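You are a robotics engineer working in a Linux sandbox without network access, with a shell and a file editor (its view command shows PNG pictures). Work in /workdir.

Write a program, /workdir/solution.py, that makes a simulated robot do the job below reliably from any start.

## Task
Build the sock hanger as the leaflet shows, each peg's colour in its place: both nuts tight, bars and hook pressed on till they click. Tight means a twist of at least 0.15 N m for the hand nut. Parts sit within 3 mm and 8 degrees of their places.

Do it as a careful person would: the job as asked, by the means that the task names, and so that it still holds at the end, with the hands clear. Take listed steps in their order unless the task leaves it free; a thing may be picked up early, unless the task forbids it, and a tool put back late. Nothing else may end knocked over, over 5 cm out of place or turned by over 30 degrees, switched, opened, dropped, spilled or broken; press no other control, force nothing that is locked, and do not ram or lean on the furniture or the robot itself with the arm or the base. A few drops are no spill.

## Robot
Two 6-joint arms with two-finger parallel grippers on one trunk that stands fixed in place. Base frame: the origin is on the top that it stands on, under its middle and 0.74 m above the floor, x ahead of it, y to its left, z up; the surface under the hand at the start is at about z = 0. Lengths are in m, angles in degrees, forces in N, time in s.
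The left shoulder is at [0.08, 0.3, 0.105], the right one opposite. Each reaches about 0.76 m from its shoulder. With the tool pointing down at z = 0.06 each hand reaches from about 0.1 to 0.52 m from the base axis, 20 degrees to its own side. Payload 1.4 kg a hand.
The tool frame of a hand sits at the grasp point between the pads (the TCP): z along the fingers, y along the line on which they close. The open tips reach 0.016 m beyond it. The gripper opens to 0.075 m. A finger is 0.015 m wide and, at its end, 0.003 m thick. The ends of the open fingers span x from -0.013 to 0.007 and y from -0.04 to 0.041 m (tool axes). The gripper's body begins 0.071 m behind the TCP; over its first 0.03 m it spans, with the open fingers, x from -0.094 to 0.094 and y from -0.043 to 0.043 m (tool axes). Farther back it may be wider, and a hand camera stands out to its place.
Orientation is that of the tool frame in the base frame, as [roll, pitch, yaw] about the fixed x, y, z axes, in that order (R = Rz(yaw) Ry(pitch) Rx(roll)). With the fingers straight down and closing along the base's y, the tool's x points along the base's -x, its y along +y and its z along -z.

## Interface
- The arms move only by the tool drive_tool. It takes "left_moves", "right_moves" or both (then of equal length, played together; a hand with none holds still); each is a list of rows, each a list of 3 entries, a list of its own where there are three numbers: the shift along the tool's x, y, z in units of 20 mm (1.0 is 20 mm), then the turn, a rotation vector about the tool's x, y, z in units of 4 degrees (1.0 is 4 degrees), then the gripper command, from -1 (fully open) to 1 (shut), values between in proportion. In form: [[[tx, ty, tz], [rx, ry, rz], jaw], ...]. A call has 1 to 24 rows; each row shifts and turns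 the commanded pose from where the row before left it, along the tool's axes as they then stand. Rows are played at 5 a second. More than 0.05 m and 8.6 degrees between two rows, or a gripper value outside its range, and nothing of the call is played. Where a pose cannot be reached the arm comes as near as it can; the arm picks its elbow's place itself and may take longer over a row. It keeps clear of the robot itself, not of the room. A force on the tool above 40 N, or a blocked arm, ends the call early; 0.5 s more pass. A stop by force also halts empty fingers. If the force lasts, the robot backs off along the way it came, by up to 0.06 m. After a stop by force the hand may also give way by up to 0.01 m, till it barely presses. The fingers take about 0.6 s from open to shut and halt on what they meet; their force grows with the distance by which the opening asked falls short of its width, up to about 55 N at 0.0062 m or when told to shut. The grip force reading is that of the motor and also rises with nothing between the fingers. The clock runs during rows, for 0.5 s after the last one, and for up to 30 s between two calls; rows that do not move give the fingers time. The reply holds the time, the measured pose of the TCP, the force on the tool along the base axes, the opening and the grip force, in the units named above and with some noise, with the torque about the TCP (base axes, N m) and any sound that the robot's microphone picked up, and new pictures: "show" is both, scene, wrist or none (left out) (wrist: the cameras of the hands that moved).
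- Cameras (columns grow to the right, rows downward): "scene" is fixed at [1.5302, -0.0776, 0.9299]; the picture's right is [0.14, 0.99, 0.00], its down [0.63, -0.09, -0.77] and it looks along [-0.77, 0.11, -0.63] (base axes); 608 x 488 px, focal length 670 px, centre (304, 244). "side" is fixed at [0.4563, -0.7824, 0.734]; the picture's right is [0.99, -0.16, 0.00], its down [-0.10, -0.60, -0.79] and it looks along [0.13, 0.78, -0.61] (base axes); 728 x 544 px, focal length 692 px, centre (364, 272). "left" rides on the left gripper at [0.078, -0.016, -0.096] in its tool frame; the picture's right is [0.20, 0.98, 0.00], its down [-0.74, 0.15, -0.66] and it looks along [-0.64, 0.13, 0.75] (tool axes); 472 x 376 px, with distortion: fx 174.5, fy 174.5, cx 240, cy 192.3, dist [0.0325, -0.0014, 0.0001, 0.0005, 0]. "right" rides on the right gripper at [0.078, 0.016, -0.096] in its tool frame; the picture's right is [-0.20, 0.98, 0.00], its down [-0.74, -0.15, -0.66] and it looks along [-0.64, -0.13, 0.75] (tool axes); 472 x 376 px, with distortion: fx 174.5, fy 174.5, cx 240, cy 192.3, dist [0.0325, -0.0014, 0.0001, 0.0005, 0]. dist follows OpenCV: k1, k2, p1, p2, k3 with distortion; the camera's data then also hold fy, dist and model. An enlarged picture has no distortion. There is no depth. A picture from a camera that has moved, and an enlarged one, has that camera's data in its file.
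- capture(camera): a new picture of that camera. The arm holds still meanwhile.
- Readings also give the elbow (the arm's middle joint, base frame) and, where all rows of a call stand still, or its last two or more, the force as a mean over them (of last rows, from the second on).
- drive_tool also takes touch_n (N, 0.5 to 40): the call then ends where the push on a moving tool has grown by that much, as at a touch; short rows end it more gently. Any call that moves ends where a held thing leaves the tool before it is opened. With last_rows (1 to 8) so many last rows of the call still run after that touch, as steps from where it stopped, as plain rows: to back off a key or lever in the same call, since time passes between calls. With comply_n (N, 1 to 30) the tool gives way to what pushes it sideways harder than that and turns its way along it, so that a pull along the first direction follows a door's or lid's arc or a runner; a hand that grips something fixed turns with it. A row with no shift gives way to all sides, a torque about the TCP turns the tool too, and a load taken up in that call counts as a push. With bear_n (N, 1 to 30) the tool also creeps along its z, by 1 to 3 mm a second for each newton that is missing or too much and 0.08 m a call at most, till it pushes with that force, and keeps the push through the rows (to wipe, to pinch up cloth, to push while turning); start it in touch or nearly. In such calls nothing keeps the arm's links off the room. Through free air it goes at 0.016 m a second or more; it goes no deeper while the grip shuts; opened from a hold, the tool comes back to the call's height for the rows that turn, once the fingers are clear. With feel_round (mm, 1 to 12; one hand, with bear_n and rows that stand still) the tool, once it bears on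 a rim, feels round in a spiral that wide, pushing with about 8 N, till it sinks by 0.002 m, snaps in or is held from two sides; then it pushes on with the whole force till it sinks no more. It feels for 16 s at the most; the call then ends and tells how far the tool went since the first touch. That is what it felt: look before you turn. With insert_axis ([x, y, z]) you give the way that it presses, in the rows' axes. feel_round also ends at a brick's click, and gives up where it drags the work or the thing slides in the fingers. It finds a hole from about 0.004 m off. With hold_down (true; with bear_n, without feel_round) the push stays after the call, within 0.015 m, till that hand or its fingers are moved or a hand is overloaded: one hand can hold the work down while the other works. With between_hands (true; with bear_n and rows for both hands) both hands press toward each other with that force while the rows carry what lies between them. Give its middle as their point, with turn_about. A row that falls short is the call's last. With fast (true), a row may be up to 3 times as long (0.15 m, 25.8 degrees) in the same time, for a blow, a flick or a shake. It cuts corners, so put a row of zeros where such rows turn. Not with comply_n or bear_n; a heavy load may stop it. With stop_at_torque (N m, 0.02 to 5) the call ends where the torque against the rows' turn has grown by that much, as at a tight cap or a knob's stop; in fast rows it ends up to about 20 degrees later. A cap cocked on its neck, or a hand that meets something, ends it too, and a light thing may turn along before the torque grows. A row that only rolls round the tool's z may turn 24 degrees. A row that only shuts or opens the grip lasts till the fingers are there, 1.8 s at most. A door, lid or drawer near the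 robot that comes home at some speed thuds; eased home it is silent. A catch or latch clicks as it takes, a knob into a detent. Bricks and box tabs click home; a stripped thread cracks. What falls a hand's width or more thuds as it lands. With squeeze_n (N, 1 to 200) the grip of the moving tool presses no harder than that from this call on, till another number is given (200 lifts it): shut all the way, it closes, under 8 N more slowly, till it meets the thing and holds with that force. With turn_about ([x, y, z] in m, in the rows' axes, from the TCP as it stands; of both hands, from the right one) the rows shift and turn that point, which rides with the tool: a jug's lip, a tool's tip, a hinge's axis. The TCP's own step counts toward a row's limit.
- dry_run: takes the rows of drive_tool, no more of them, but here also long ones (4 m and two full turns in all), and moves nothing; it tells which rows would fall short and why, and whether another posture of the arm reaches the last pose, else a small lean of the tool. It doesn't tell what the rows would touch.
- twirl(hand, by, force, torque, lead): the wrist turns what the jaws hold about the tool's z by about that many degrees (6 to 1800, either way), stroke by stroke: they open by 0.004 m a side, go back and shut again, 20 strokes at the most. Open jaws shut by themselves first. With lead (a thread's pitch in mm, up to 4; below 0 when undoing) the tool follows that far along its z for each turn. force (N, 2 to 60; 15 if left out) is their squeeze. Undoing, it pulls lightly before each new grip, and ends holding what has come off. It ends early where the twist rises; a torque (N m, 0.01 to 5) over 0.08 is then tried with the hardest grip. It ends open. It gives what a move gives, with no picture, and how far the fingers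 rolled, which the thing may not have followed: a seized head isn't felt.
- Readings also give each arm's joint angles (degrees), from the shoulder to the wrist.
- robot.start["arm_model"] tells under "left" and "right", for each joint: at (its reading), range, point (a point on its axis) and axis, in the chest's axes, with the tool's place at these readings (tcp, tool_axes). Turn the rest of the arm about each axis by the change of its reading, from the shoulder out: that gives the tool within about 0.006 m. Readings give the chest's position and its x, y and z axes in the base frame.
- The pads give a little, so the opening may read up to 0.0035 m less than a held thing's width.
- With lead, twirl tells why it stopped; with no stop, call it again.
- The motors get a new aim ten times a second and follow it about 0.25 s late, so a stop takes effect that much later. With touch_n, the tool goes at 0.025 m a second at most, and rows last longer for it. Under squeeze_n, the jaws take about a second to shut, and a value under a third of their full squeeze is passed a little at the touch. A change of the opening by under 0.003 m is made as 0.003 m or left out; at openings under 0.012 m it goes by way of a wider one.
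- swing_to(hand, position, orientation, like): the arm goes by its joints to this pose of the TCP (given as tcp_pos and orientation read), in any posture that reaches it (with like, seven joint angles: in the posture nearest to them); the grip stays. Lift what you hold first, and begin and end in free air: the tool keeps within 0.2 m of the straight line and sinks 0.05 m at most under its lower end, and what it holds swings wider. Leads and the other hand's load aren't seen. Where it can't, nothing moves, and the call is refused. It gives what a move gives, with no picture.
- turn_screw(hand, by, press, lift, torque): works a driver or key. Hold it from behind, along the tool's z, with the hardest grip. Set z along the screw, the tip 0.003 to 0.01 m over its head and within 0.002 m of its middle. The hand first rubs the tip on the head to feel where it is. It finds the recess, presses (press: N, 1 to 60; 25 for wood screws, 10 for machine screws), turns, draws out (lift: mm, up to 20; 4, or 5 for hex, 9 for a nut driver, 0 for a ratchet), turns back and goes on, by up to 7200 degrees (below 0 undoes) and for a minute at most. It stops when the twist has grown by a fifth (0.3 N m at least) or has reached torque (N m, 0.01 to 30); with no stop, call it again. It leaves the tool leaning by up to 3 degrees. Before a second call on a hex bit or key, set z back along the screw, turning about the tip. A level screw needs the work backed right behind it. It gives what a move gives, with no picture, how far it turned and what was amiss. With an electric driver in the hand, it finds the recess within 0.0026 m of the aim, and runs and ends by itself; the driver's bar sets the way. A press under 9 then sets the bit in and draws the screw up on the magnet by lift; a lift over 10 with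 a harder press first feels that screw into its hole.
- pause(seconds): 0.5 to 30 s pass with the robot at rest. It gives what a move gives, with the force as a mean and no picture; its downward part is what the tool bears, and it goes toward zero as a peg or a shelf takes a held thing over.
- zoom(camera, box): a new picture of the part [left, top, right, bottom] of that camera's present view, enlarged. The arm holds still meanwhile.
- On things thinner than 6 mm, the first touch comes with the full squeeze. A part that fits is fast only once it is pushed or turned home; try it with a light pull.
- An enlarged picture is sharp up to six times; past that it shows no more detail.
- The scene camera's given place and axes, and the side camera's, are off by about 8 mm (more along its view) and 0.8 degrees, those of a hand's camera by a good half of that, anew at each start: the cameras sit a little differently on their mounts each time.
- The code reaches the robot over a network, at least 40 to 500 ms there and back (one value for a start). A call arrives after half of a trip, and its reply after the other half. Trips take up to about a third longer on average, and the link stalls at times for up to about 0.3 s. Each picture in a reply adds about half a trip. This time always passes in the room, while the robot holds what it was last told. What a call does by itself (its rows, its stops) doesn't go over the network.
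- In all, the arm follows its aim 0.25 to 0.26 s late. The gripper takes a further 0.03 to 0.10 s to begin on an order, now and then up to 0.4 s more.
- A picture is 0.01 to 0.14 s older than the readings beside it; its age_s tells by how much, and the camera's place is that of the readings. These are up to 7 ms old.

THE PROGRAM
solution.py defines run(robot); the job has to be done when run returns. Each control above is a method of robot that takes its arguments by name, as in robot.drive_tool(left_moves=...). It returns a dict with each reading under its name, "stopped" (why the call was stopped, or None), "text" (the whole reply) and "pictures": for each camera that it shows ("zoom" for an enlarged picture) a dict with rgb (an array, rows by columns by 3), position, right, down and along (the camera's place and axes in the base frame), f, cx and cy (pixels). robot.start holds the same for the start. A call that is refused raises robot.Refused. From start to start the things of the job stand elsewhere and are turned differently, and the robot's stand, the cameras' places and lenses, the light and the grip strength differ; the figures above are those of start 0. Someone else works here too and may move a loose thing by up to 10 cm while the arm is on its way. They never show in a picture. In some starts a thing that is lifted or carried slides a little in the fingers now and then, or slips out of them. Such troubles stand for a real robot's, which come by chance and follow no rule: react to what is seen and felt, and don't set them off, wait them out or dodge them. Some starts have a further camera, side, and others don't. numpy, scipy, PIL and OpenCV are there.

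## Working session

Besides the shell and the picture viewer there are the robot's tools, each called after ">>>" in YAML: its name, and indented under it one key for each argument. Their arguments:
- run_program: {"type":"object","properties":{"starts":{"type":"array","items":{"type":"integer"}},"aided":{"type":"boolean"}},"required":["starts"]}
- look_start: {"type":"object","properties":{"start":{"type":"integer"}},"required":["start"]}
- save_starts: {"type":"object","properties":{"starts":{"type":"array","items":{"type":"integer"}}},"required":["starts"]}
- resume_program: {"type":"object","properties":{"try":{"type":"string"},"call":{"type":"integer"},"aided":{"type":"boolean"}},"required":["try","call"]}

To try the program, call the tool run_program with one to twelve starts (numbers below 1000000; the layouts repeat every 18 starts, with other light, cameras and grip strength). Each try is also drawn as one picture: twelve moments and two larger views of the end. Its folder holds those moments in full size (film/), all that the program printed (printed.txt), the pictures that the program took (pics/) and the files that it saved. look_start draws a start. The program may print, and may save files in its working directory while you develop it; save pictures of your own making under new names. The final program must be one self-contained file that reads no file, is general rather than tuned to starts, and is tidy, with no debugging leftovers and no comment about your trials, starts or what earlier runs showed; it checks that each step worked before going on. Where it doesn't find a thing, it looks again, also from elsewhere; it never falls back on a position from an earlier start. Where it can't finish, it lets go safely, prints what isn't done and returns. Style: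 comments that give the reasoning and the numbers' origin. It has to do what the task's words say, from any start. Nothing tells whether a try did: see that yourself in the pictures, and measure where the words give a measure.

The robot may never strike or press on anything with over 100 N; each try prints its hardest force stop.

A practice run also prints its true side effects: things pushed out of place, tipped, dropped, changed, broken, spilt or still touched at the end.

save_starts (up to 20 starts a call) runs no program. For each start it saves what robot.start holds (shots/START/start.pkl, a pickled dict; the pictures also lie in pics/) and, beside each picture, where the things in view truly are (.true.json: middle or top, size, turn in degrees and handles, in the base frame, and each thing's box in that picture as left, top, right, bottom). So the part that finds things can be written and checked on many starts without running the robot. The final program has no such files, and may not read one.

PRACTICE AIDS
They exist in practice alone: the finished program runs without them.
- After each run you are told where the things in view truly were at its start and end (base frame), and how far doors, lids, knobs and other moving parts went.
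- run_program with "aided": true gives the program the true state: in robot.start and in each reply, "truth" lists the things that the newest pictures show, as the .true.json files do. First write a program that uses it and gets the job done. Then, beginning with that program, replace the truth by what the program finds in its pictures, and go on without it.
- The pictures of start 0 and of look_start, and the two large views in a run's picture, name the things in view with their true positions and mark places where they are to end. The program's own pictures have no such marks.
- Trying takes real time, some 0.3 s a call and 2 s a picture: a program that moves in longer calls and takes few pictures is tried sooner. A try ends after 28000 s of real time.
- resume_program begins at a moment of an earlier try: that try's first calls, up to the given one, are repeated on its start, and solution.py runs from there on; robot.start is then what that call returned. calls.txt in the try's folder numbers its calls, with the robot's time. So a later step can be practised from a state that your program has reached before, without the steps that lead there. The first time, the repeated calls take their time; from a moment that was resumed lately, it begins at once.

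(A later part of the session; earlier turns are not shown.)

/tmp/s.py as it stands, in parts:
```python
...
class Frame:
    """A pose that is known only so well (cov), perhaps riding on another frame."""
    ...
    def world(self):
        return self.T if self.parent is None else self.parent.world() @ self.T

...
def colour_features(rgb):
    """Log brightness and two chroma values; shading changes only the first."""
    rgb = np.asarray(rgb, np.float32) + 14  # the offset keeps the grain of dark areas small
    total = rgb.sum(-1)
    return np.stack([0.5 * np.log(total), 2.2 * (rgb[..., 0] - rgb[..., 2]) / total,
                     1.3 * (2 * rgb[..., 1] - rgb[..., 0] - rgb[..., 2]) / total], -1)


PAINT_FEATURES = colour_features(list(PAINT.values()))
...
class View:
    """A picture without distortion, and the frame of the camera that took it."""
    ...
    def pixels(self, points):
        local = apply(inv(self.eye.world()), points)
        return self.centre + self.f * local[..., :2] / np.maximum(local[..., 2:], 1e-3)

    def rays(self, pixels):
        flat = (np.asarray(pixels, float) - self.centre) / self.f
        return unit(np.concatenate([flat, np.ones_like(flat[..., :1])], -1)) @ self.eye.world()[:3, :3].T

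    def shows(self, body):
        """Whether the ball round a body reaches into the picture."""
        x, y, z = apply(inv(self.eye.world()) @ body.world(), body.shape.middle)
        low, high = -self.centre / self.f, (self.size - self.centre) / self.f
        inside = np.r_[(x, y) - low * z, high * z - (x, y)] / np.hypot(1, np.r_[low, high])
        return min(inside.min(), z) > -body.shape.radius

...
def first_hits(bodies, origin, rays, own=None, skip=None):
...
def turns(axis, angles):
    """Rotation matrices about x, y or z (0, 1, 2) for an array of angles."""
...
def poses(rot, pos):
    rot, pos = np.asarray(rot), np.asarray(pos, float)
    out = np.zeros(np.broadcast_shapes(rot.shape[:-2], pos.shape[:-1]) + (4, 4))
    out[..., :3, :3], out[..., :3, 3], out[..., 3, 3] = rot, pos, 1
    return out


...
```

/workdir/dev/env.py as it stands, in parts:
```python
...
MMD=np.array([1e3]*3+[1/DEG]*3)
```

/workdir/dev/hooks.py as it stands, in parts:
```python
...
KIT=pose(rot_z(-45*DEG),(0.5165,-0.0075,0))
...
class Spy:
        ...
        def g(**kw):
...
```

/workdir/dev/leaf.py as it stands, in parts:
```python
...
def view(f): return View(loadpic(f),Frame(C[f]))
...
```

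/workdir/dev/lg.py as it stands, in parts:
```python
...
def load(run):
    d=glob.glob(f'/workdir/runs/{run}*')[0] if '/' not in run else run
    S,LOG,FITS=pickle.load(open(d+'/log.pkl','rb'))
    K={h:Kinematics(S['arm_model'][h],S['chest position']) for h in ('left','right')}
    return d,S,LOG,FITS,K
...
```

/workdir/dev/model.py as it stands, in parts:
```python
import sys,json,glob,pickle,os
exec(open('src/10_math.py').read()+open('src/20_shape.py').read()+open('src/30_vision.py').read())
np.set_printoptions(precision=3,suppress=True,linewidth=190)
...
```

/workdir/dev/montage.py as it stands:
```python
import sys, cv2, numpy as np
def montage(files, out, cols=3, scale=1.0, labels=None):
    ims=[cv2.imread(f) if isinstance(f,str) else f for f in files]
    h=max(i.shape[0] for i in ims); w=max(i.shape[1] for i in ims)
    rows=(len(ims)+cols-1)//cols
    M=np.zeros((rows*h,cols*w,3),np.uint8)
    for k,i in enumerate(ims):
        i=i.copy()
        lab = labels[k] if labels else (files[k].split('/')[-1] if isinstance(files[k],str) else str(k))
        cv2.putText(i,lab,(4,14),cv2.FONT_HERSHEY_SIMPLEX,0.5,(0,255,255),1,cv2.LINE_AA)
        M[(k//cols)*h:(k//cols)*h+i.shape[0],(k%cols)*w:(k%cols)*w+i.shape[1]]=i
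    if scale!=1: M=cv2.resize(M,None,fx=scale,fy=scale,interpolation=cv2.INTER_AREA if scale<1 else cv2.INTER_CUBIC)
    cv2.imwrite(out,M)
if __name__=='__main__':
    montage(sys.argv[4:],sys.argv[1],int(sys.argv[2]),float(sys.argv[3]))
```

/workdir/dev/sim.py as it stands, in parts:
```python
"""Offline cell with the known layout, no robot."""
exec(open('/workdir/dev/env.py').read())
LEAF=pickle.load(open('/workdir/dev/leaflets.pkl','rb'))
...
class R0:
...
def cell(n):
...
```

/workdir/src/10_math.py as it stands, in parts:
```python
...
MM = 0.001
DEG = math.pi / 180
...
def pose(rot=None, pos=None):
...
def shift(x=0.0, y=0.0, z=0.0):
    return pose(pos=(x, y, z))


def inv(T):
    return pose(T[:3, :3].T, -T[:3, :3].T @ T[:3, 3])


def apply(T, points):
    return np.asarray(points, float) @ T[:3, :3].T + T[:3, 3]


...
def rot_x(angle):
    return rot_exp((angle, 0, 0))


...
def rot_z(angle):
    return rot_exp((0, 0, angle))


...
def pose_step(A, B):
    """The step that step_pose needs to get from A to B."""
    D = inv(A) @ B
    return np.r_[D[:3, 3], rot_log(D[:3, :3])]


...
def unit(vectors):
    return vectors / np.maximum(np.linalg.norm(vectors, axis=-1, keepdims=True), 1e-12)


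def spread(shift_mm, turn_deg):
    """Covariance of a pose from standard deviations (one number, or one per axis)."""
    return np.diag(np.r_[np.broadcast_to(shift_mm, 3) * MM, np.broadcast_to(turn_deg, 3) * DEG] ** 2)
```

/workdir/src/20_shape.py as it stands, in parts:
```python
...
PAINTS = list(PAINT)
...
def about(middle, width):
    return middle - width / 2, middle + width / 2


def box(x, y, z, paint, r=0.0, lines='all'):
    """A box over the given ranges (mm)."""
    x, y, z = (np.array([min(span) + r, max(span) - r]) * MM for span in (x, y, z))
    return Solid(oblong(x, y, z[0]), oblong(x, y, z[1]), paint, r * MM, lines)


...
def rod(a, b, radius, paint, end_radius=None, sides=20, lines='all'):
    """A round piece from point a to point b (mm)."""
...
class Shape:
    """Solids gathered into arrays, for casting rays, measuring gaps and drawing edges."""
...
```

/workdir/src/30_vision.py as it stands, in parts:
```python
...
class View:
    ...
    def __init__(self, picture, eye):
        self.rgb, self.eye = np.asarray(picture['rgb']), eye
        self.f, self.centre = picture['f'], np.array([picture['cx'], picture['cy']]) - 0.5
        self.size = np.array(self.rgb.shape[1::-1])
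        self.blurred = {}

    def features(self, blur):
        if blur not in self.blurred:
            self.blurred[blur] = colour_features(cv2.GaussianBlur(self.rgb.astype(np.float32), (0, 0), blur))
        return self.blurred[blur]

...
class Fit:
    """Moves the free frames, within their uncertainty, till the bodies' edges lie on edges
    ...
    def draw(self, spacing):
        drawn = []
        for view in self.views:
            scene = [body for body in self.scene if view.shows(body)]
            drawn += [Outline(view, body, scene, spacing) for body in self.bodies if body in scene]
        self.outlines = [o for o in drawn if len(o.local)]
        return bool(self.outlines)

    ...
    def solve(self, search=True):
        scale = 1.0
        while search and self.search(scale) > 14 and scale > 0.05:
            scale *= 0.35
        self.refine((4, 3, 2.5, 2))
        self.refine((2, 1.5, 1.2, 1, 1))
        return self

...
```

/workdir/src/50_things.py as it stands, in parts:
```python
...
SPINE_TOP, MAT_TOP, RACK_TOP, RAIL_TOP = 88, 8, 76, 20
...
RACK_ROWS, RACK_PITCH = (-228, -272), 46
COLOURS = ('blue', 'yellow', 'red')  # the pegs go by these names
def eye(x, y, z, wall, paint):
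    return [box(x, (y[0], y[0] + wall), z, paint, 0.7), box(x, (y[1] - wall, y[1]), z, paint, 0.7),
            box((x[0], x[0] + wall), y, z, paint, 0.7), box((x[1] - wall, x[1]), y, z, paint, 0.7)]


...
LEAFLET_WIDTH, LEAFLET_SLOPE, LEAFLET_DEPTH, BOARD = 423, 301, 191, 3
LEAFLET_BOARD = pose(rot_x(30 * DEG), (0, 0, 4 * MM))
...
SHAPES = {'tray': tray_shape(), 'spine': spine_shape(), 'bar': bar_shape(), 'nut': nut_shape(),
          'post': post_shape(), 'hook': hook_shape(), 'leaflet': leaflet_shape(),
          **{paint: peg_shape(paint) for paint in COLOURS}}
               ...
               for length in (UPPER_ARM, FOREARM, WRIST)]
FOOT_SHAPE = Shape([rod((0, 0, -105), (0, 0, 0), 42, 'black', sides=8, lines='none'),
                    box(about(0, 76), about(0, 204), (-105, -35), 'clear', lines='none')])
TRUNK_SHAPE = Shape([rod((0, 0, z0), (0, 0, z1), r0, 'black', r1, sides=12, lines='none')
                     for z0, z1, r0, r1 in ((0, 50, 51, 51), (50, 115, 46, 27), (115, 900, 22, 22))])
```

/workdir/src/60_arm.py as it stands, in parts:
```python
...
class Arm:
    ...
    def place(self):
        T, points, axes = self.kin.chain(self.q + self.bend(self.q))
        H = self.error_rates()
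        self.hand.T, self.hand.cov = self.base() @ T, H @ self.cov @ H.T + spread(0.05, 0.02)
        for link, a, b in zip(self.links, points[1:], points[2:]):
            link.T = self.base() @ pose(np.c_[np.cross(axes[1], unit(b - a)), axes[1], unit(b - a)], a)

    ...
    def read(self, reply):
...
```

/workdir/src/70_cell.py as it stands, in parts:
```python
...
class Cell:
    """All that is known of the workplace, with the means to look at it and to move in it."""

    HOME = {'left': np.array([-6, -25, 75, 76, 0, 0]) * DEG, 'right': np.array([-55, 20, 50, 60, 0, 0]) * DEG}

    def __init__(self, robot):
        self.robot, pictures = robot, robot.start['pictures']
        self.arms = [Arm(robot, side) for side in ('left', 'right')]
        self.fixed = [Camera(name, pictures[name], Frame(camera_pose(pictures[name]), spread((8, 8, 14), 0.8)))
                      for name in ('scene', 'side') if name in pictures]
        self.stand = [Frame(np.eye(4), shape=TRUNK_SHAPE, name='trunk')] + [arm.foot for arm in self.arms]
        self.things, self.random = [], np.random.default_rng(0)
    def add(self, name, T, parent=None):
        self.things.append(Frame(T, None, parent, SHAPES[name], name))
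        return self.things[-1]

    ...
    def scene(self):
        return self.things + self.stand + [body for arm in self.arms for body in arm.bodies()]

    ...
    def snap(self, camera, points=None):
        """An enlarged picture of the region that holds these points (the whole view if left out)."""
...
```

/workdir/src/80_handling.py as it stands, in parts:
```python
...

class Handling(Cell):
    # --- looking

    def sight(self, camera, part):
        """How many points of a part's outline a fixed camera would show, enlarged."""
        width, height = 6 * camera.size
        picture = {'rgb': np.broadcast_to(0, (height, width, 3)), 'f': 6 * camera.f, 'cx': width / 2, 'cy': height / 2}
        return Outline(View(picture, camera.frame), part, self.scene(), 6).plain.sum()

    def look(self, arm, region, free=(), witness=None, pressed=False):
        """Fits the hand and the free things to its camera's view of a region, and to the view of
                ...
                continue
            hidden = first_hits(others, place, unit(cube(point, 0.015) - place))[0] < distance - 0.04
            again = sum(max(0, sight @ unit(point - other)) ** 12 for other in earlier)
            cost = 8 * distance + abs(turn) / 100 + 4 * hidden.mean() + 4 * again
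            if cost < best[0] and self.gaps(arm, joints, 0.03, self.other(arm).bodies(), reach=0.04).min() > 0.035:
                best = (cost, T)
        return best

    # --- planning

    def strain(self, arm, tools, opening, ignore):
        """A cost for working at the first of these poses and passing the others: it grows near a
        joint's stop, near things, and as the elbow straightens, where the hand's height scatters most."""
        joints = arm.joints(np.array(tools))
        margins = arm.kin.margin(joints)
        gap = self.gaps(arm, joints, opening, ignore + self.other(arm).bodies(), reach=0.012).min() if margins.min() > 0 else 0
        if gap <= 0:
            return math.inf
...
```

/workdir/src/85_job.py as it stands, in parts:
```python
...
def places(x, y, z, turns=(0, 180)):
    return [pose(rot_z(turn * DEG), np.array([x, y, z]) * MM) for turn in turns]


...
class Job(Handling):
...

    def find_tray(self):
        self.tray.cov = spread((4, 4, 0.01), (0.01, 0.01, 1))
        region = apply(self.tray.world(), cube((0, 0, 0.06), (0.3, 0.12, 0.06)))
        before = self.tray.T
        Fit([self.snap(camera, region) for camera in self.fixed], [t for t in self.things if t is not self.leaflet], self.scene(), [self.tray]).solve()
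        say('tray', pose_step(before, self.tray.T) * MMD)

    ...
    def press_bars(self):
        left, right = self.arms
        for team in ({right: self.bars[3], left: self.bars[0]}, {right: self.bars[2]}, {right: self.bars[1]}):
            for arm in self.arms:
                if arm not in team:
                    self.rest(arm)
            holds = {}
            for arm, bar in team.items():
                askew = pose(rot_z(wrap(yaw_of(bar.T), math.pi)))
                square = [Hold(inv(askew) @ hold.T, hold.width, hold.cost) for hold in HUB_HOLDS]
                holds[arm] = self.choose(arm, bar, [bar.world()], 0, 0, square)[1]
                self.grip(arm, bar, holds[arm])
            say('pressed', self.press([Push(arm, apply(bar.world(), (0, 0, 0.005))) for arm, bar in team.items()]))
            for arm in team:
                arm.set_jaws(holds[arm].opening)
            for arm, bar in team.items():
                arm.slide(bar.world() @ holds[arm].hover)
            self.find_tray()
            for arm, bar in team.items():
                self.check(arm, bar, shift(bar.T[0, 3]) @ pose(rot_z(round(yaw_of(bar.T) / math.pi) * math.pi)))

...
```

View /workdir/view/m36.png

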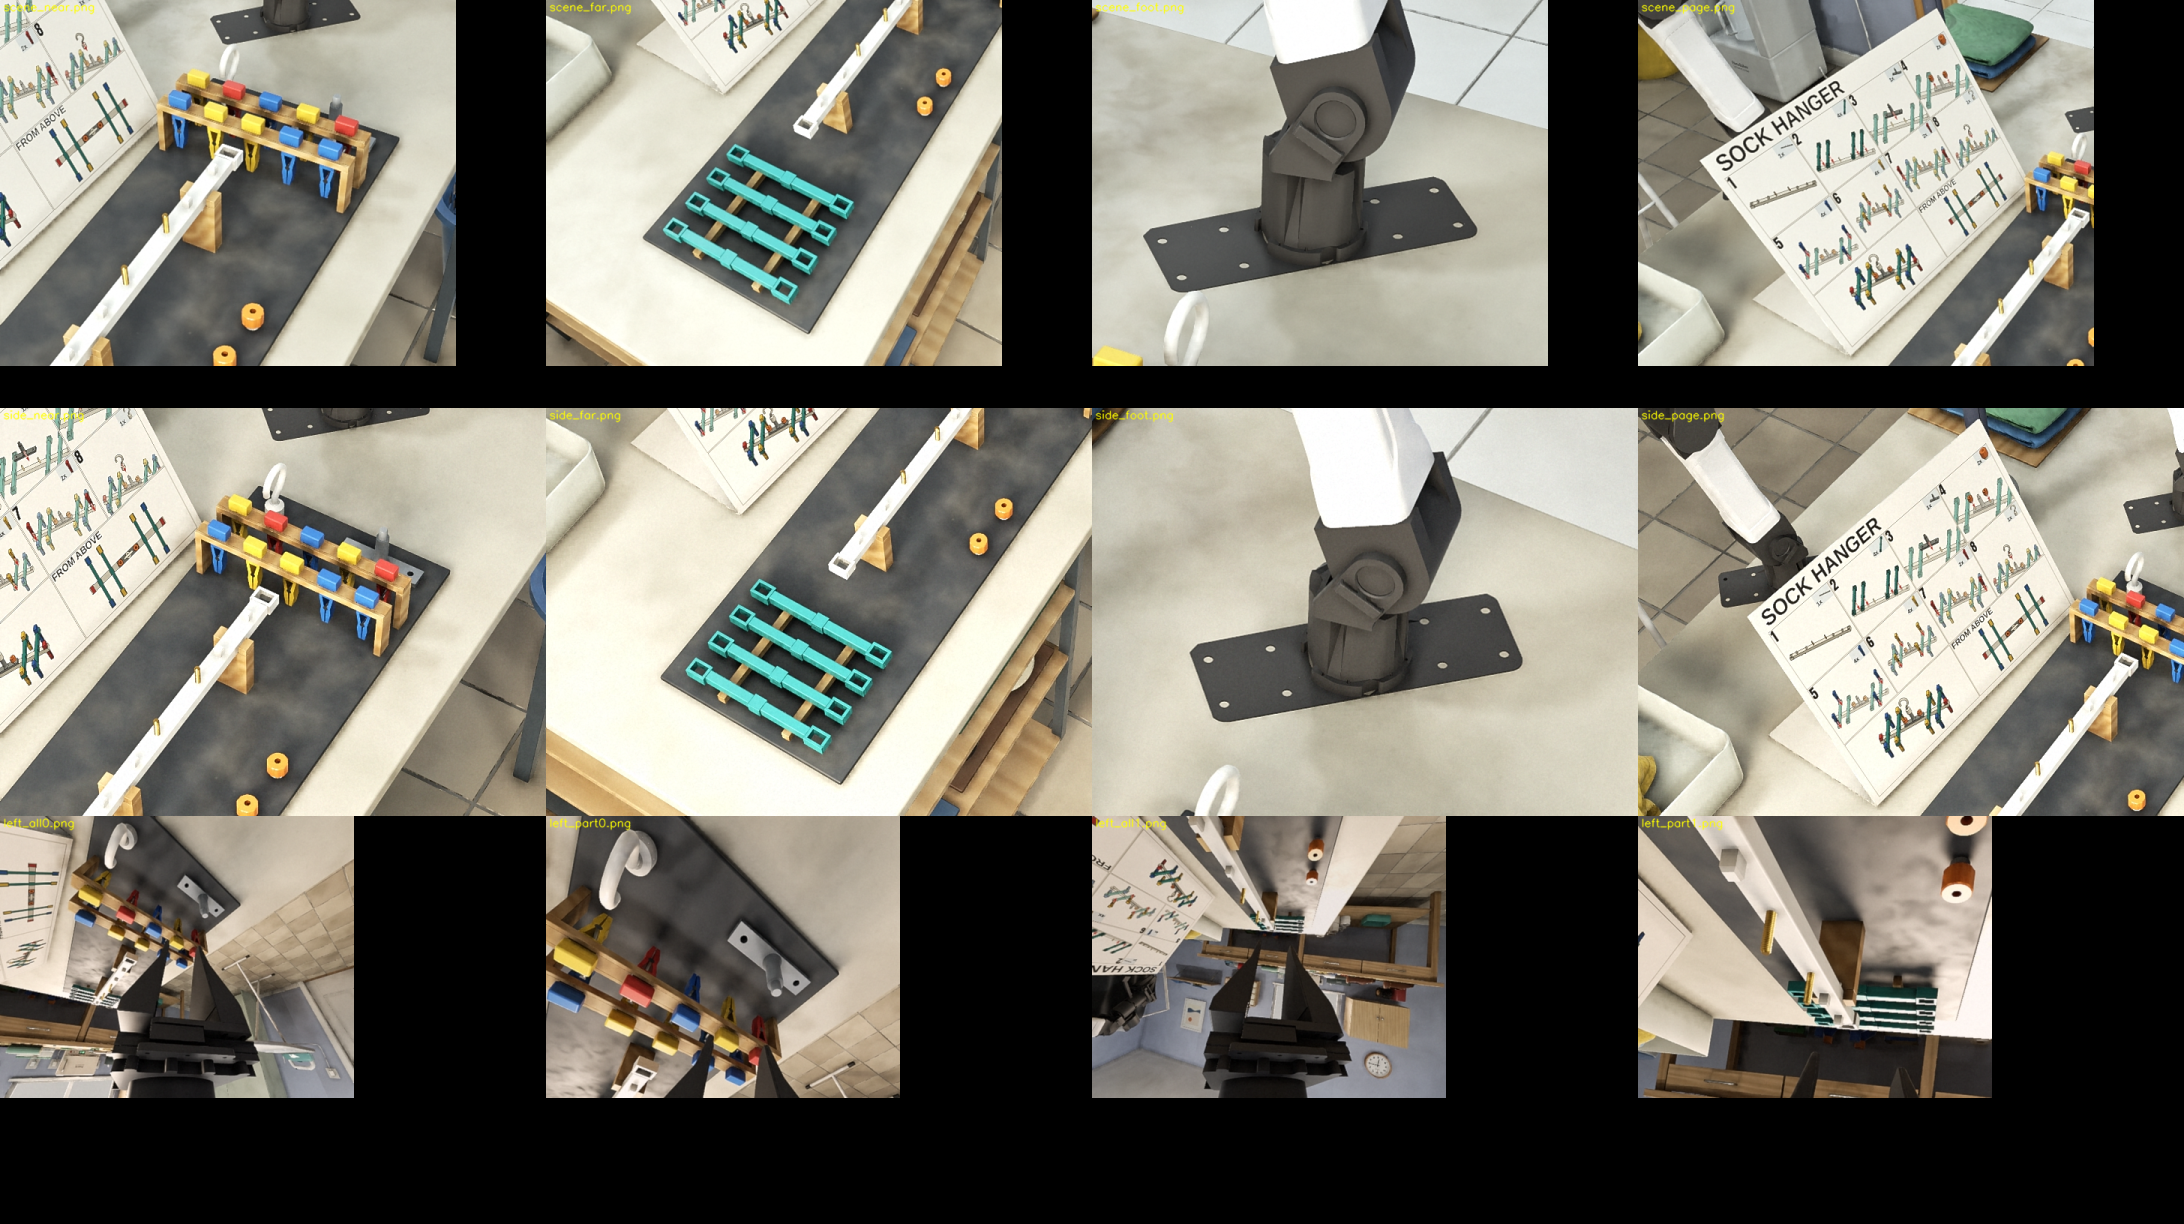

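```bash
cd /workdir && cat > /tmp/a.py <<'E'
exec(open('/workdir/dev/env.py').read())
def rect(view,T,x,y,res):
    X,Y=np.meshgrid(np.arange(x[0],x[1],res),np.arange(y[1],y[0],-res))
    P=apply(T,np.stack([X,Y,0*X],-1)*MM)
    return cv2.remap(view.rgb,view.pixels(P).astype(np.float32),None,cv2.INTER_LINEAR)
A=[];B=[];E=[]
for d in sorted(glob.glob('runs/036_*')):
    V,L=pickle.load(open(d+'/views.pkl','rb'))
    for v in V:
        w=View(v['pic'],Frame(v['eye']))
        if v['tag']=='foot':
            im=rect(w,shift(.06,.3,.002),(-60,60),(-120,120),.25).astype(float); g=im.mean(2)
            if g.min()<=0: continue
            def edge(p,lo):
                s=np.abs(np.diff(cv2.GaussianBlur(p[None],(0,0),1)[0])); return lo+.25*(s.argmax()+.5)
            rows=g[(120-85)*4:(120-60)*4].mean(0); rows2=g[(120+60)*4:(120+85)*4].mean(0); cols=g[:,(60-12)*4:(60+12)*4].mean(1)[::-1]
            E.append([edge(rows[40:130],-50),edge(rows[350:440],27.5),edge(rows2[40:130],-50),edge(rows2[350:440],27.5),edge(cols[30:120],-112.25),edge(cols[840:930],90.25)])
            A.append(im)
        if v['tag']=='page' and v['cam']=='scene':
            B.append(rect(w,L@LEAFLET_BOARD@pose(rot_x(90*DEG)),(-215,215),(0,305),.4).astype(float))
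E=np.array(E); print(np.median(E,0),E.std(0),len(E))
a=np.median(A,0); b=np.median(B,0)[:,::-1]
out=np.zeros((960,480+b.shape[1],3)); out[:,:480]=a; out[:b.shape[0],480:]=b
cv2.imwrite('view/m37.png',out[:,:,::-1])
E
python3 /tmp/a.py
```

```text
[ -33.38   37.12  -33.75   37.38 -100.5    99.  ] [0.59 0.63 0.62 0.66 0.72 1.93] 16[ WARN:0@2.442] global loadsave.cpp:1063 imwrite_ Unsupported depth image for selected encoder is fallbacked to CV_8U.
```

View /workdir/view/m37.png

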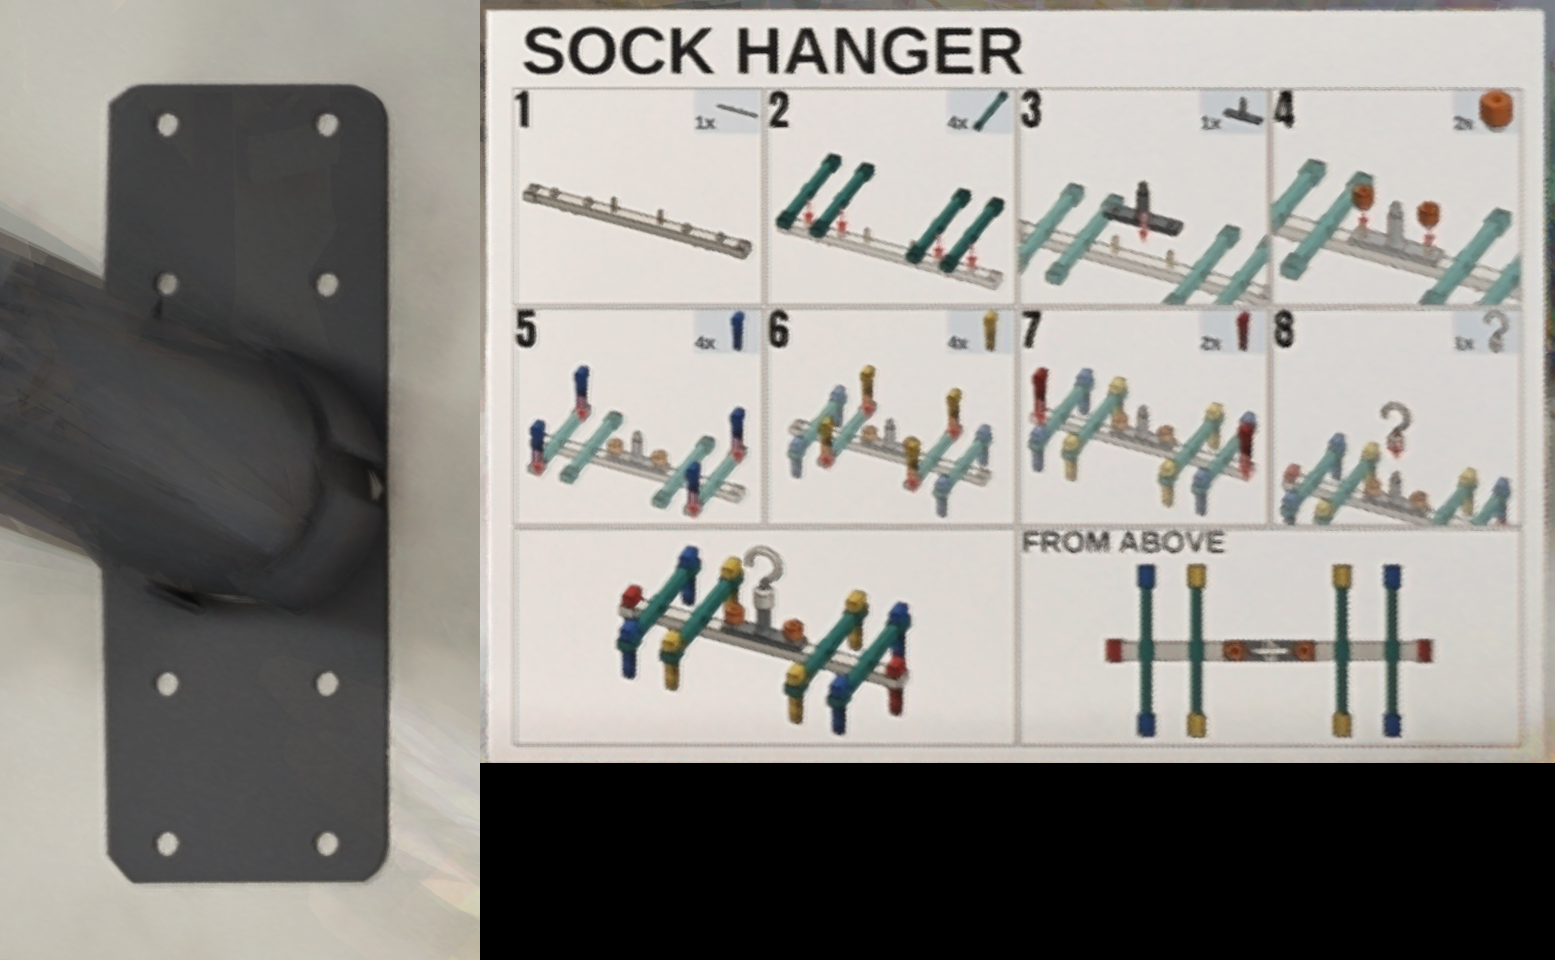

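```bash
cd /workdir && cat > dev/sv.py <<'E'
"""Offline access to the survey views of run 036."""
exec(open('/workdir/dev/sim.py').read())
STARTS=[1,4,6,8,9,10,11,12,13,15,16,17]
def survey_data(n):
    c=cell(n); V,L=pickle.load(open(f'/workdir/runs/036_start{n}/views.pkl','rb')); c.leaflet.T=L; return c,V
def stage(c,v):
    for a,(q,e,w,m) in zip(c.arms,v['arms']):
        a.q=q; a.errors=e.copy(); a.place(); a.width=w; a.camera.frame.T=m
        for f,s in zip(a.fingers,(-1,1)): f.T=shift(y=s*w/2)
    return View(v['pic'],Frame(v['eye']))
E
cat > /tmp/a.py <<'E'
exec(open('/workdir/dev/sv.py').read())
import collections
D=collections.defaultdict(list); t0=time.time()
for n in STARTS:
    c,V=survey_data(n)
    for v in V:
        if v['tag'] in('foot','page') or v['tag'].startswith('all'): continue
        w=stage(c,v); g=np.stack(np.meshgrid(np.arange(1,w.size[0],3),np.arange(1,w.size[1],3)),-1)
        d,p=first_hits([b for b in c.scene() if w.shows(b)],w.eye.world()[:3,3],w.rays(g.reshape(-1,2))); p=p.reshape(g.shape[:2])
        rgb=cv2.blur(w.rgb,(2,2))[g[...,1],g[...,0]].astype(float); F=colour_features(rgb)
        ref=np.median(F[p==PAINTS.index('table')],0)-PAINT_FEATURES[PAINTS.index('table')]
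        D['ref',v['cam']=='left'].append(ref[None])
        for k,name in enumerate(PAINTS):
            m=cv2.erode((p==k).astype(np.uint8),np.ones((2,2)))>0
            if m.sum()>5: x=F[m]-ref; D[name,v['cam']=='left'].append(x[np.random.randint(len(x),size=200)])
print(time.time()-t0)
for name in ['ref']+PAINTS:
    for h in (False,True):
        if D[name,h]:
            x=np.concatenate(D[name,h]); q=np.percentile(x,(10,50,90),axis=0).T
            print('%7s'%name,'hand ' if h else 'fixed',*q,PAINT_FEATURES[PAINTS.index(name)] if name!='ref' else '')
E
python3 /tmp/a.py
```

```text
4.006445407867432
    ref fixed [-0.03  0.03  0.1 ] [-0.02  0.01  0.05] [-0.01  0.    0.01] 
    ref hand  [-0.1  -0.02  0.06] [-0.03  0.01  0.08] [-0.01 -0.    0.  ] 
    mat fixed [2.62 2.77 2.85] [-0.09 -0.05 -0.  ] [-0.02 -0.01  0.01] [ 2.77 -0.07 -0.04]
    mat hand  [2.65 2.83 3.13] [-0.08 -0.04  0.02] [-0.02 -0.01  0.  ] [ 2.77 -0.07 -0.04]
  table fixed [3.16 3.21 3.23] [0.03 0.04 0.05] [0.01 0.01 0.02] [3.21 0.04 0.01]
  table hand  [3.16 3.21 3.29] [0.01 0.04 0.06] [0.   0.01 0.02] [3.21 0.04 0.01]
  white fixed [3.14 3.25 3.32] [-0.02  0.    0.03] [-0.    0.    0.01] [ 3.27 -0.01 -0.01]
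  white hand  [3.06 3.22 3.35] [-0.02  0.01  0.04] [-0.    0.    0.01] [ 3.27 -0.01 -0.01]
   teal fixed [2.69 3.06 3.12] [-0.61 -0.48 -0.34] [0.2  0.27 0.34] [ 2.97 -0.58  0.34]
   teal hand  [2.38 2.6  3.23] [-0.54 -0.33 -0.05] [0.02 0.2  0.32] [ 2.97 -0.58  0.34]
   wood fixed [2.68 2.98 3.14] [0.28 0.37 0.46] [0.01 0.03 0.06] [3.   0.51 0.02]
   wood hand  [2.5  2.69 3.16] [0.24 0.42 0.5 ] [-0.02  0.01  0.03] [3.   0.51 0.02]
 orange fixed [2.92 3.09 3.15] [0.51 0.65 0.84] [-0.07  0.04  0.11] [ 3.    0.93 -0.08]
 orange hand  [2.63 3.17 3.28] [0.08 0.34 0.92] [-0.14 -0.02  0.01] [ 3.    0.93 -0.08]
  brass fixed [2.96 3.11 3.23] [0.25 0.38 0.55] [0.08 0.12 0.16] [2.98 0.74 0.2 ]
  brass hand  [2.68 2.97 3.2 ] [0.23 0.5  0.72] [0.07 0.12 0.14] [2.98 0.74 0.2 ]
   grey fixed [2.78 2.95 3.13] [-0.09 -0.07 -0.02] [-0.02 -0.01  0.  ] [ 3.03 -0.09 -0.02]
   grey hand  [2.81 3.12 3.19] [-0.09 -0.06 -0.04] [-0.01 -0.01  0.  ] [ 3.03 -0.09 -0.02]
   blue fixed [2.53 2.96 3.1 ] [-0.82 -0.7  -0.45] [-0.14 -0.08 -0.01] [ 2.95 -0.9  -0.14]
   blue hand  [2.48 2.72 3.2 ] [-0.78 -0.56 -0.31] [-0.16 -0.09 -0.03] [ 2.95 -0.9  -0.14]
 yellow fixed [2.63 3.05 3.2 ] [0.45 0.61 0.75] [0.13 0.22 0.26] [3.05 0.77 0.3 ]
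 yellow hand  [2.67 2.92 3.27] [0.27 0.61 0.76] [0.07 0.17 0.21] [3.05 0.77 0.3 ]
    red fixed [2.46 2.91 3.06] [0.51 0.76 0.91] [-0.49 -0.41 -0.26] [ 2.87  0.95 -0.6 ]
    red hand  [2.44 2.69 3.18] [0.35 0.73 0.91] [-0.5  -0.4  -0.18] [ 2.87  0.95 -0.6 ]
  black fixed [2.49 2.66 2.84] [-0.04 -0.01  0.05] [-0.02 -0.01  0.01] [ 2.4  -0.02 -0.01]
  black hand  [2.28 2.49 2.68] [-0.02  0.02  0.09] [-0.03 -0.01  0.01] [ 2.4  -0.02 -0.01]
  steel fixed [2.7  2.96 3.1 ] [-0.03 -0.01  0.01] [-0.03 -0.    0.  ] [ 2.94 -0.02 -0.01]
  steel hand  [2.39 2.47 2.55] [0.01 0.06 0.22] [-0.06 -0.02 -0.  ] [ 2.94 -0.02 -0.01]
   hole fixed [2.44 2.55 2.73] [-0.11  0.82  1.14] [-0.27 -0.02 -0.01] [ 2.4   0.27 -0.05]
   hole hand  [2.11 2.29 2.57] [-0.08  0.78  0.94] [-0.34 -0.24 -0.02] [ 2.4   0.27 -0.05]
  paper fixed [2.95 3.22 3.26] [-0.01  0.02  0.04] [-0.    0.    0.02] [3.24 0.02 0.  ]
  paper hand  [3.03 3.21 3.24] [0.01 0.02 0.06] [-0.    0.    0.01] [3.24 0.02 0.  ]
```

```bash
cd /workdir && python3 - <<'E'
p='src/80_handling.py'; s=open(p).read()
a=s.index("    # --- looking\n"); b=s.index("    # --- planning\n")
looking=s[a:b]; s=s[:a]+s[b:]
s=s.replace("class Handling(Cell):","class Handling(Finder):"); open(p,'w').write(s)
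open('src/75_finding.py','w').write('''

# ---------------------------------------------------------------- finding things

def paint_distance(features, paint):
    """How unlike a paint each colour is, in standard deviations. Shade and sheen change the
    brightness and the saturation much, but the hue hardly at all."""
    nominal = PAINT_FEATURES[paint]
    vivid = np.linalg.norm(nominal[..., 1:], axis=-1)
    hue, off = unit(nominal[..., 1:]), features - nominal * (1, 0.8, 0.8)
    along = np.sum(off[..., 1:] * hue, -1)
    across = np.linalg.norm(off[..., 1:] - along[..., None] * hue, axis=-1)
    return np.sqrt((off[..., 0] / (0.09 + 0.3 * vivid)) ** 2 + (along / (0.05 + 0.18 * vivid)) ** 2 + (across / 0.05) ** 2)


class Clues:
    """A view at a third of its size, beside what the known things would look like in it."""

    def __init__(self, view, known=()):
        self.view, self.features = view, view.features(1.0)[1::3, 1::3]
        grid = np.stack(np.meshgrid(*(np.arange(1, size, 3) for size in view.size)), -1)
        self.rays = view.rays(grid.reshape(-1, 2))
        self.depth, self.paint = np.full(grid.shape[:2], np.inf), np.full(grid.shape[:2], -1)
        self.explain(list(known) + view.shades)

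    def explain(self, bodies):
        depth, paint = (hit.reshape(self.depth.shape) for hit in first_hits(bodies, self.view.eye.world()[:3, 3], self.rays))
        self.paint, self.depth = np.where(depth < self.depth, paint, self.paint), np.minimum(depth, self.depth)

    def seek(self, paint):
        """Rates each pixel, from -1 to 1, for showing this paint rather than what is known to be there."""
        paint = PAINTS.index(paint)
        known = np.where(self.paint < 0, 2.5, np.minimum(paint_distance(self.features, self.paint), 3))
        self.rating = np.clip(known - paint_distance(self.features, paint), -1, 1)
        alike = cv2.dilate((self.paint == paint).astype(np.uint8), np.ones((3, 3))) > 0
        self.rating[alike] = np.minimum(self.rating[alike], 0)

    def rate(self, points):
        """The rating at each point, or 0 where it can't be seen."""
        local = apply(inv(self.view.eye.world()), points).astype(np.float32)
        at = np.floor((self.view.centre + 0.5 + self.view.f * local[..., :2] / np.maximum(local[..., 2:], 0.01)) / 3).astype(int)
        inside = np.all((at >= 0) & (at < self.rating.shape[::-1]), -1)
        column, row = np.moveaxis(at * inside[..., None], -1, 0)
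        return self.rating[row, column] * (inside & (np.linalg.norm(local, axis=-1) < self.depth[row, column] + 4 * MM))


def merits(clues, Ts, points, weights=1.0):
    """How well the views agree with a thing's points, for each of a batch of its poses."""
    out = []
    for batch in np.array_split(Ts, len(Ts) // 4000 + 1):
        placed = points @ batch[:, :3, :3].transpose(0, 2, 1) + batch[:, None, :3, 3]
        out.append(np.mean(sum(clue.rate(placed) for clue in clues) * weights, 1))
    return np.concatenate(out)


def apart(places, merit, distance, most):
    """Indices of the best places, no two of them close together."""
    picks, left = [], np.argsort(-merit)
    while len(left) and len(picks) < most:
        picks.append(left[0])
        left = left[np.linalg.norm(places[left] - places[left[0]], axis=1) > distance]
    return picks


def patch(x, y, counts):
    """Points (m) of a grid over a level oblong (mm), and points 15 mm outside its rim."""
    xs, ys = (np.linspace(low + 15, high - 15, count) for (low, high), count in zip((x, y), counts))
    inside = [(a, b, 0) for a in xs for b in ys]
    outside = [(a, b, 0) for a in xs for b in (y[0] - 15, y[1] + 15)] + [(a, b, 0) for a in (x[0] - 15, x[1] + 15) for b in ys]
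    return np.array(inside + outside) * MM, np.r_[np.ones(len(inside)), -np.ones(len(outside))]


PAGE = LEAFLET_BOARD @ pose(rot_z(math.pi) @ rot_x(90 * DEG))  # x to the reader's right, y up the page
SEATS = {'spine': [shift(z=SPINE_TOP * MM)],
         **dict.fromkeys(COLOURS, [shift(x * MM, k * RACK_PITCH * MM, RACK_TOP * MM) for x in RACK_ROWS for k in range(-2, 3)])}
KIT_LIST = ['spine'] + 4 * ['blue'] + 4 * ['yellow'] + 2 * ['red'] + 4 * ['bar'] + 2 * ['nut'] + ['post', 'hook']
PART_PAINTS = {'spine': 'white', 'bar': 'teal', 'nut': 'orange', 'post': 'grey', 'hook': 'white', **{c: c for c in COLOURS}}
LEVEL = spread((1, 1, 0.01), (0.01, 0.01, 1)) > spread(0.1, 0.1)


def standing(shift_mm, turn_deg):
    """Covariance of the pose of a thing that stands on a level surface."""
    return spread((shift_mm, shift_mm, 0.01), (0.01, 0.01, turn_deg))


class Finder(Cell):
'''+looking+'''    # --- the tray and the leaflet

    def standing_places(self, clues, points, weights, most):
        """The likeliest poses of a big thing that stands on the table within the arms' reach."""
        x, y, yaw = np.reshape(np.meshgrid(np.arange(0.1, 0.8, 0.03), np.arange(-0.6, 0.7, 0.03), np.arange(0, 360, 8) * DEG), (3, -1))
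        Ts = poses(turns(2, yaw), np.c_[x, y, 0 * x])
        for size in (1, 0.6, 0.3):
            best = Ts[np.argsort(-merits(clues, Ts, points, weights))[:300]]
            jitter = self.random.standard_normal((15, 300, 3)) * size
            Ts = (best @ poses(turns(2, jitter[..., 2] * 3 * DEG), jitter * (0.012, 0.012, 0))).reshape(-1, 4, 4)
        ends = np.c_[Ts[:, :2, 3], 0.2 * Ts[:, :2, 0]]
        return Ts[apart(ends, merits(clues, Ts, points, weights), 0.02, most)]

    def find_tray(self, camera):
        """The mat is a dark oblong on the light table; the holders on it tell its ends apart."""
        clues = Clues(self.snap(camera))
        clues.rating = np.clip((np.percentile(clues.features[..., 0], 85) - 0.22 - clues.features[..., 0]) / 0.1, -1, 1)
        tray, told, best = Frame(np.eye(4), standing(10, 1.5), None, SHAPES['tray'], 'tray'), camera.frame.T, (0.45, None)
        for T in self.standing_places([clues], *patch(about(0, 740), about(0, 255), (10, 4)), 2):
            for turn in (0, math.pi):
                tray.T = T @ pose(rot_z(turn))
                support = Fit([clues.view], [tray], self.scene() + [tray], [camera.frame, tray]).solve().support()[0]
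                best = max(best, (support, tray.T, camera.frame.T), key=lambda entry: entry[0])
                camera.frame.T = told
        say('tray', camera.name, best[0])
        return None if best[1] is None else best[1:]

    def find_leaflet(self):
        """The page is light and has print all over it."""
        clues = [Clues(self.snap(camera), self.stand) for camera in self.fixed]
        for clue in clues:
            light = clue.view.features(0.6)[..., 0]
            paper = cv2.morphologyEx(light, cv2.MORPH_CLOSE, np.ones((7, 7)))
            near = clue.view.f * 0.02 / np.linalg.norm(clue.view.eye.T[:3, 3] - self.tray.T[:3, 3])
            ink = cv2.GaussianBlur(((paper - light > 0.06) & (paper > np.percentile(light, 85) - 0.15)).astype(np.float32), (0, 0), near)
            clue.rating = np.clip(np.minimum((paper - np.percentile(light, 85) + 0.2) / 0.08, ink / 0.04 - 1), -1, 1)[1::3, 1::3]
        points, weights = patch(about(0, LEAFLET_WIDTH), (0, LEAFLET_SLOPE), (7, 5))
        leaflet, best = Frame(np.eye(4), standing(15, 4), None, SHAPES['leaflet'], 'leaflet'), (0.55, None)
        for leaflet.T in self.standing_places(clues, apply(PAGE, points), weights, 12):
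            support, count = Fit([clue.view for clue in clues], [leaflet], self.scene() + [leaflet], [leaflet]).solve().support()
            best = max(best, (support * min(1, count / 100), leaflet.T), key=lambda entry: entry[0])
        say('leaflet', best[0])
        return best[1]

''')
p='src/30_vision.py'; s=open(p).read()
s=s.replace("        self.blurred = {}\n","        self.blurred, self.shades = {}, []\n")
s=s.replace("scene = [body for body in self.scene if view.shows(body)]","scene = [body for body in self.scene + view.shades if view.shows(body)]")
open(p,'w').write(s)
p='src/50_things.py'; s=open(p).read()
s=s.replace('''FOOT_SHAPE = Shape([rod((0, 0, -105), (0, 0, 0), 42, 'black', sides=8, lines='none'),
''','''FOOT_SHAPE = Shape([rod((0, 0, -105), (0, 0, 0), 42, 'black', sides=8, lines='none'),
                    box(about(0, 70.6), about(0, 200), (-105, -103), 'black', lines='outline'),
''')
open(p,'w').write(s)
p='src/70_cell.py'; s=open(p).read()
s=s.replace("'right': np.array([-55, 20, 50, 60, 0, 0]) * DEG","'right': np.array([-40, -25, 75, 76, 0, 0]) * DEG")
open(p,'w').write(s)
E
sed -i '/^LEVEL = /d' src/75_finding.py; sed -i 's/def find_tray(self):/def refit_tray(self):/; s/self.find_tray()/self.refit_tray()/' src/85_job.py
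cat > /tmp/a.py <<'E'
exec(open('/workdir/dev/sim.py').read())
def say(*a): print(*[round(x,2) if isinstance(x,float) else x for x in a],end=' | ')
for n in [int(a) for a in sys.argv[1:]] or list(range(21))+[100,20002,300003,777777,54321]:
    r=R0(); r.start=pickle.load(open(f'/workdir/shots/{n}/start.pkl','rb')); c=Job(r); t0=time.time()
    c.snap=lambda cam,p=None: View(r.start['pictures'][cam.name],cam.frame)
    print(n,end=' ')
    for k in c.fixed[::-1]:
        f=c.find_tray(k)
        if f: print((pose_step(KIT,f[0])*MMD)[[0,1,5]].round(),end=' '); k.frame.T=KIT@inv(f[0])@f[1]
    c.tray=c.add('tray',KIT.copy()); t1=time.time(); v=LEAF[n%18]; v=v if isinstance(v,np.ndarray) else v[0]
    for c.fixed in (c.fixed,c.fixed[:1]):
        T=c.find_leaflet()
        if T is not None: print((pose_step(v,T)*MMD)[[0,1,5]].round(),end=' ')
    print('%.1f %.1f'%(t1-t0,time.time()-t1))
E
python3 /tmp/a.py
```

```text
0 tray side 0.79 | [ 5.  8. -0.] tray scene 0.82 | [ 1. -4. -0.] leaflet 0.89 | [ 0. -1. -0.] leaflet 0.98 | [-0. -2.  0.] 1.0 1.5
1 tray side 0.79 | [  4. -11.   0.] tray scene 0.82 | [18. 18.  0.] leaflet 0.96 | [ 0. -1.  0.] leaflet 0.99 | [ 0. -1.  0.] 0.9 1.4
2 tray side 0.83 | [-14.   1.   0.] tray scene 0.8 | [ 1. -0. -0.] leaflet 0.9 | [ 1. -1.  0.] leaflet 0.94 | [ 0. -2.  0.] 1.0 1.4
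3 tray side 0.75 | [ 9. -1.  0.] tray scene 0.79 | [ -1. -14.   1.] leaflet 0.84 | [ 1. -0. -0.] leaflet 0.89 | [ 0.  0. -0.] 0.9 1.4
4 tray side 0.8 | [-8.  9. -0.] tray scene 0.78 | [-13.  12.  -1.] leaflet 0.93 | [ 2. -1. -0.] leaflet 0.99 | [ 1. -3. -0.] 1.0 1.4
5 tray side 0.82 | [ 6.  3. -0.] tray scene 0.8 | [-10.  -6.  -0.] leaflet 0.96 | [ 0. -0. -0.] leaflet 0.99 | [-0. -2. -0.] 1.0 1.4
6 tray side 0.84 | [ -4. -10.   0.] tray scene 0.77 | [-5.  2. -0.] leaflet 0.99 | [ 0. -1. -0.] leaflet 0.97 | [ 0. -1. -0.] 0.9 1.4
7 tray side 0.78 | [-9.  1. -0.] tray scene 0.78 | [-12.  -2.   0.] leaflet 0.98 | [ 0. -0. -0.] leaflet 0.97 | [ 0.  0. -0.] 0.9 1.4
8 tray side 0.81 | [-1. -8.  0.] tray scene 0.78 | [-2. -9.  0.] leaflet 0.86 | [ 0. -0. -0.] leaflet 0.84 | [-1. -1.  0.] 0.9 1.4
9 tray side 0.79 | [ 28. -20.   1.] tray scene 0.79 | [-22. -11.   0.] leaflet 0.88 | [ 0.  0. -0.] leaflet 0.92 | [ 1.  0. -0.] 0.9 1.3
10 tray side 0.78 | [-15.   9.  -0.] tray scene 0.8 | [-26.   2.  -0.] leaflet 0.98 | [-0. -0. -0.] leaflet 1.0 | [ 0. -0. -0.] 1.0 1.5
11 tray side 0.77 | [-18.   4.  -1.] tray scene 0.85 | [-9.  1. -0.] leaflet 0.93 | [ 0. -0. -0.] leaflet 0.92 | [ 0.  0. -0.] 0.9 1.5
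12 tray side 0.81 | [-4. -0. -0.] tray scene 0.84 | [ -1. -13.   0.] leaflet 0.92 | [ 0. -0. -0.] leaflet 0.93 | [ 0.  0. -0.] 1.0 1.5
13 tray side 0.74 | [ 44. -10.   1.] tray scene 0.76 | [4. 9. 0.] leaflet 0.97 | [2. 0. 0.] leaflet 0.96 | [1. 0. 0.] 1.0 1.5
14 tray side 0.74 | [ 2. -8. -0.] tray scene 0.77 | [-11.   7.  -1.] leaflet 0.67 | [ 1. -1.  0.] leaflet 0.95 | [ 0. -1.  0.] 1.1 1.6
15 tray side 0.84 | [ 12. -10.   0.] tray scene 0.82 | [  6. -17.   1.] leaflet 0.85 | [-0. -0. -0.] leaflet 0.94 | [-0.  0.  0.] 1.0 1.4
16 tray side 0.78 | [-3. -9.  1.] tray scene 0.76 | [11.  3. -0.] leaflet 0.8 | [ 1.  1. -0.] leaflet 1.0 | [ 0. -1.  0.] 1.0 1.5
17 tray side 0.7 | [-8. -5.  0.] tray scene 0.81 | [-12.   6.  -0.] leaflet 0.99 | [ 1.  0. -0.] leaflet 0.99 | [ 1.  0. -0.] 0.9 1.4
18 tray side 0.79 | [-1.  0. -0.] tray scene 0.81 | [10. -2. -0.] leaflet 0.97 | [-3.  2.  0.] leaflet 0.98 | [-2.  2.  0.] 0.9 1.4
19 tray side 0.83 | [  2. -11.  -0.] tray scene 0.85 | [-5. -1. -0.] leaflet 0.93 | [-1. -2.  0.] leaflet 0.95 | [-1. -1.  0.] 0.9 1.5
20 tray side 0.74 | [-16. -14.  -0.] tray scene 0.78 | [ -8. -11.  -0.] leaflet 0.97 | [ 1. -2. -0.] leaflet 0.98 | [ 1. -2. -0.] 1.0 1.5
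100 tray side 0.8 | [-5. -4.  0.] tray scene 0.81 | [ 4. -6.  0.] leaflet 1.0 | [-3. -1. -1.] leaflet 1.0 | [-3. -0. -1.] 1.0 1.4
20002 tray side 0.81 | [-25.  -2.   1.] tray scene 0.82 | [ 4. -5.  0.] leaflet 0.84 | [ 1. -1.  0.] leaflet 1.0 | [1. 0. 0.] 1.1 1.6
300003 tray side 0.86 | [-4.  2.  0.] tray scene 0.84 | [ 3. -4. -0.] leaflet 0.85 | [-1. -1.  0.] leaflet 0.9 | [-2. -1.  0.] 1.0 1.5
777777 tray side 0.81 | [-9.  6. -0.] tray scene 0.82 | [-10. -10.   1.] leaflet 0.94 | [ 1. -0. -0.] leaflet 0.96 | [ 0.  0. -0.] 1.0 1.4
54321 tray side 0.84 | [-9.  2.  0.] tray scene 0.82 | [-14.  -7.  -1.] leaflet 0.78 | [-0. -0. -0.] leaflet 0.82 | [-1. -1. -0.] 1.1 1.5
```

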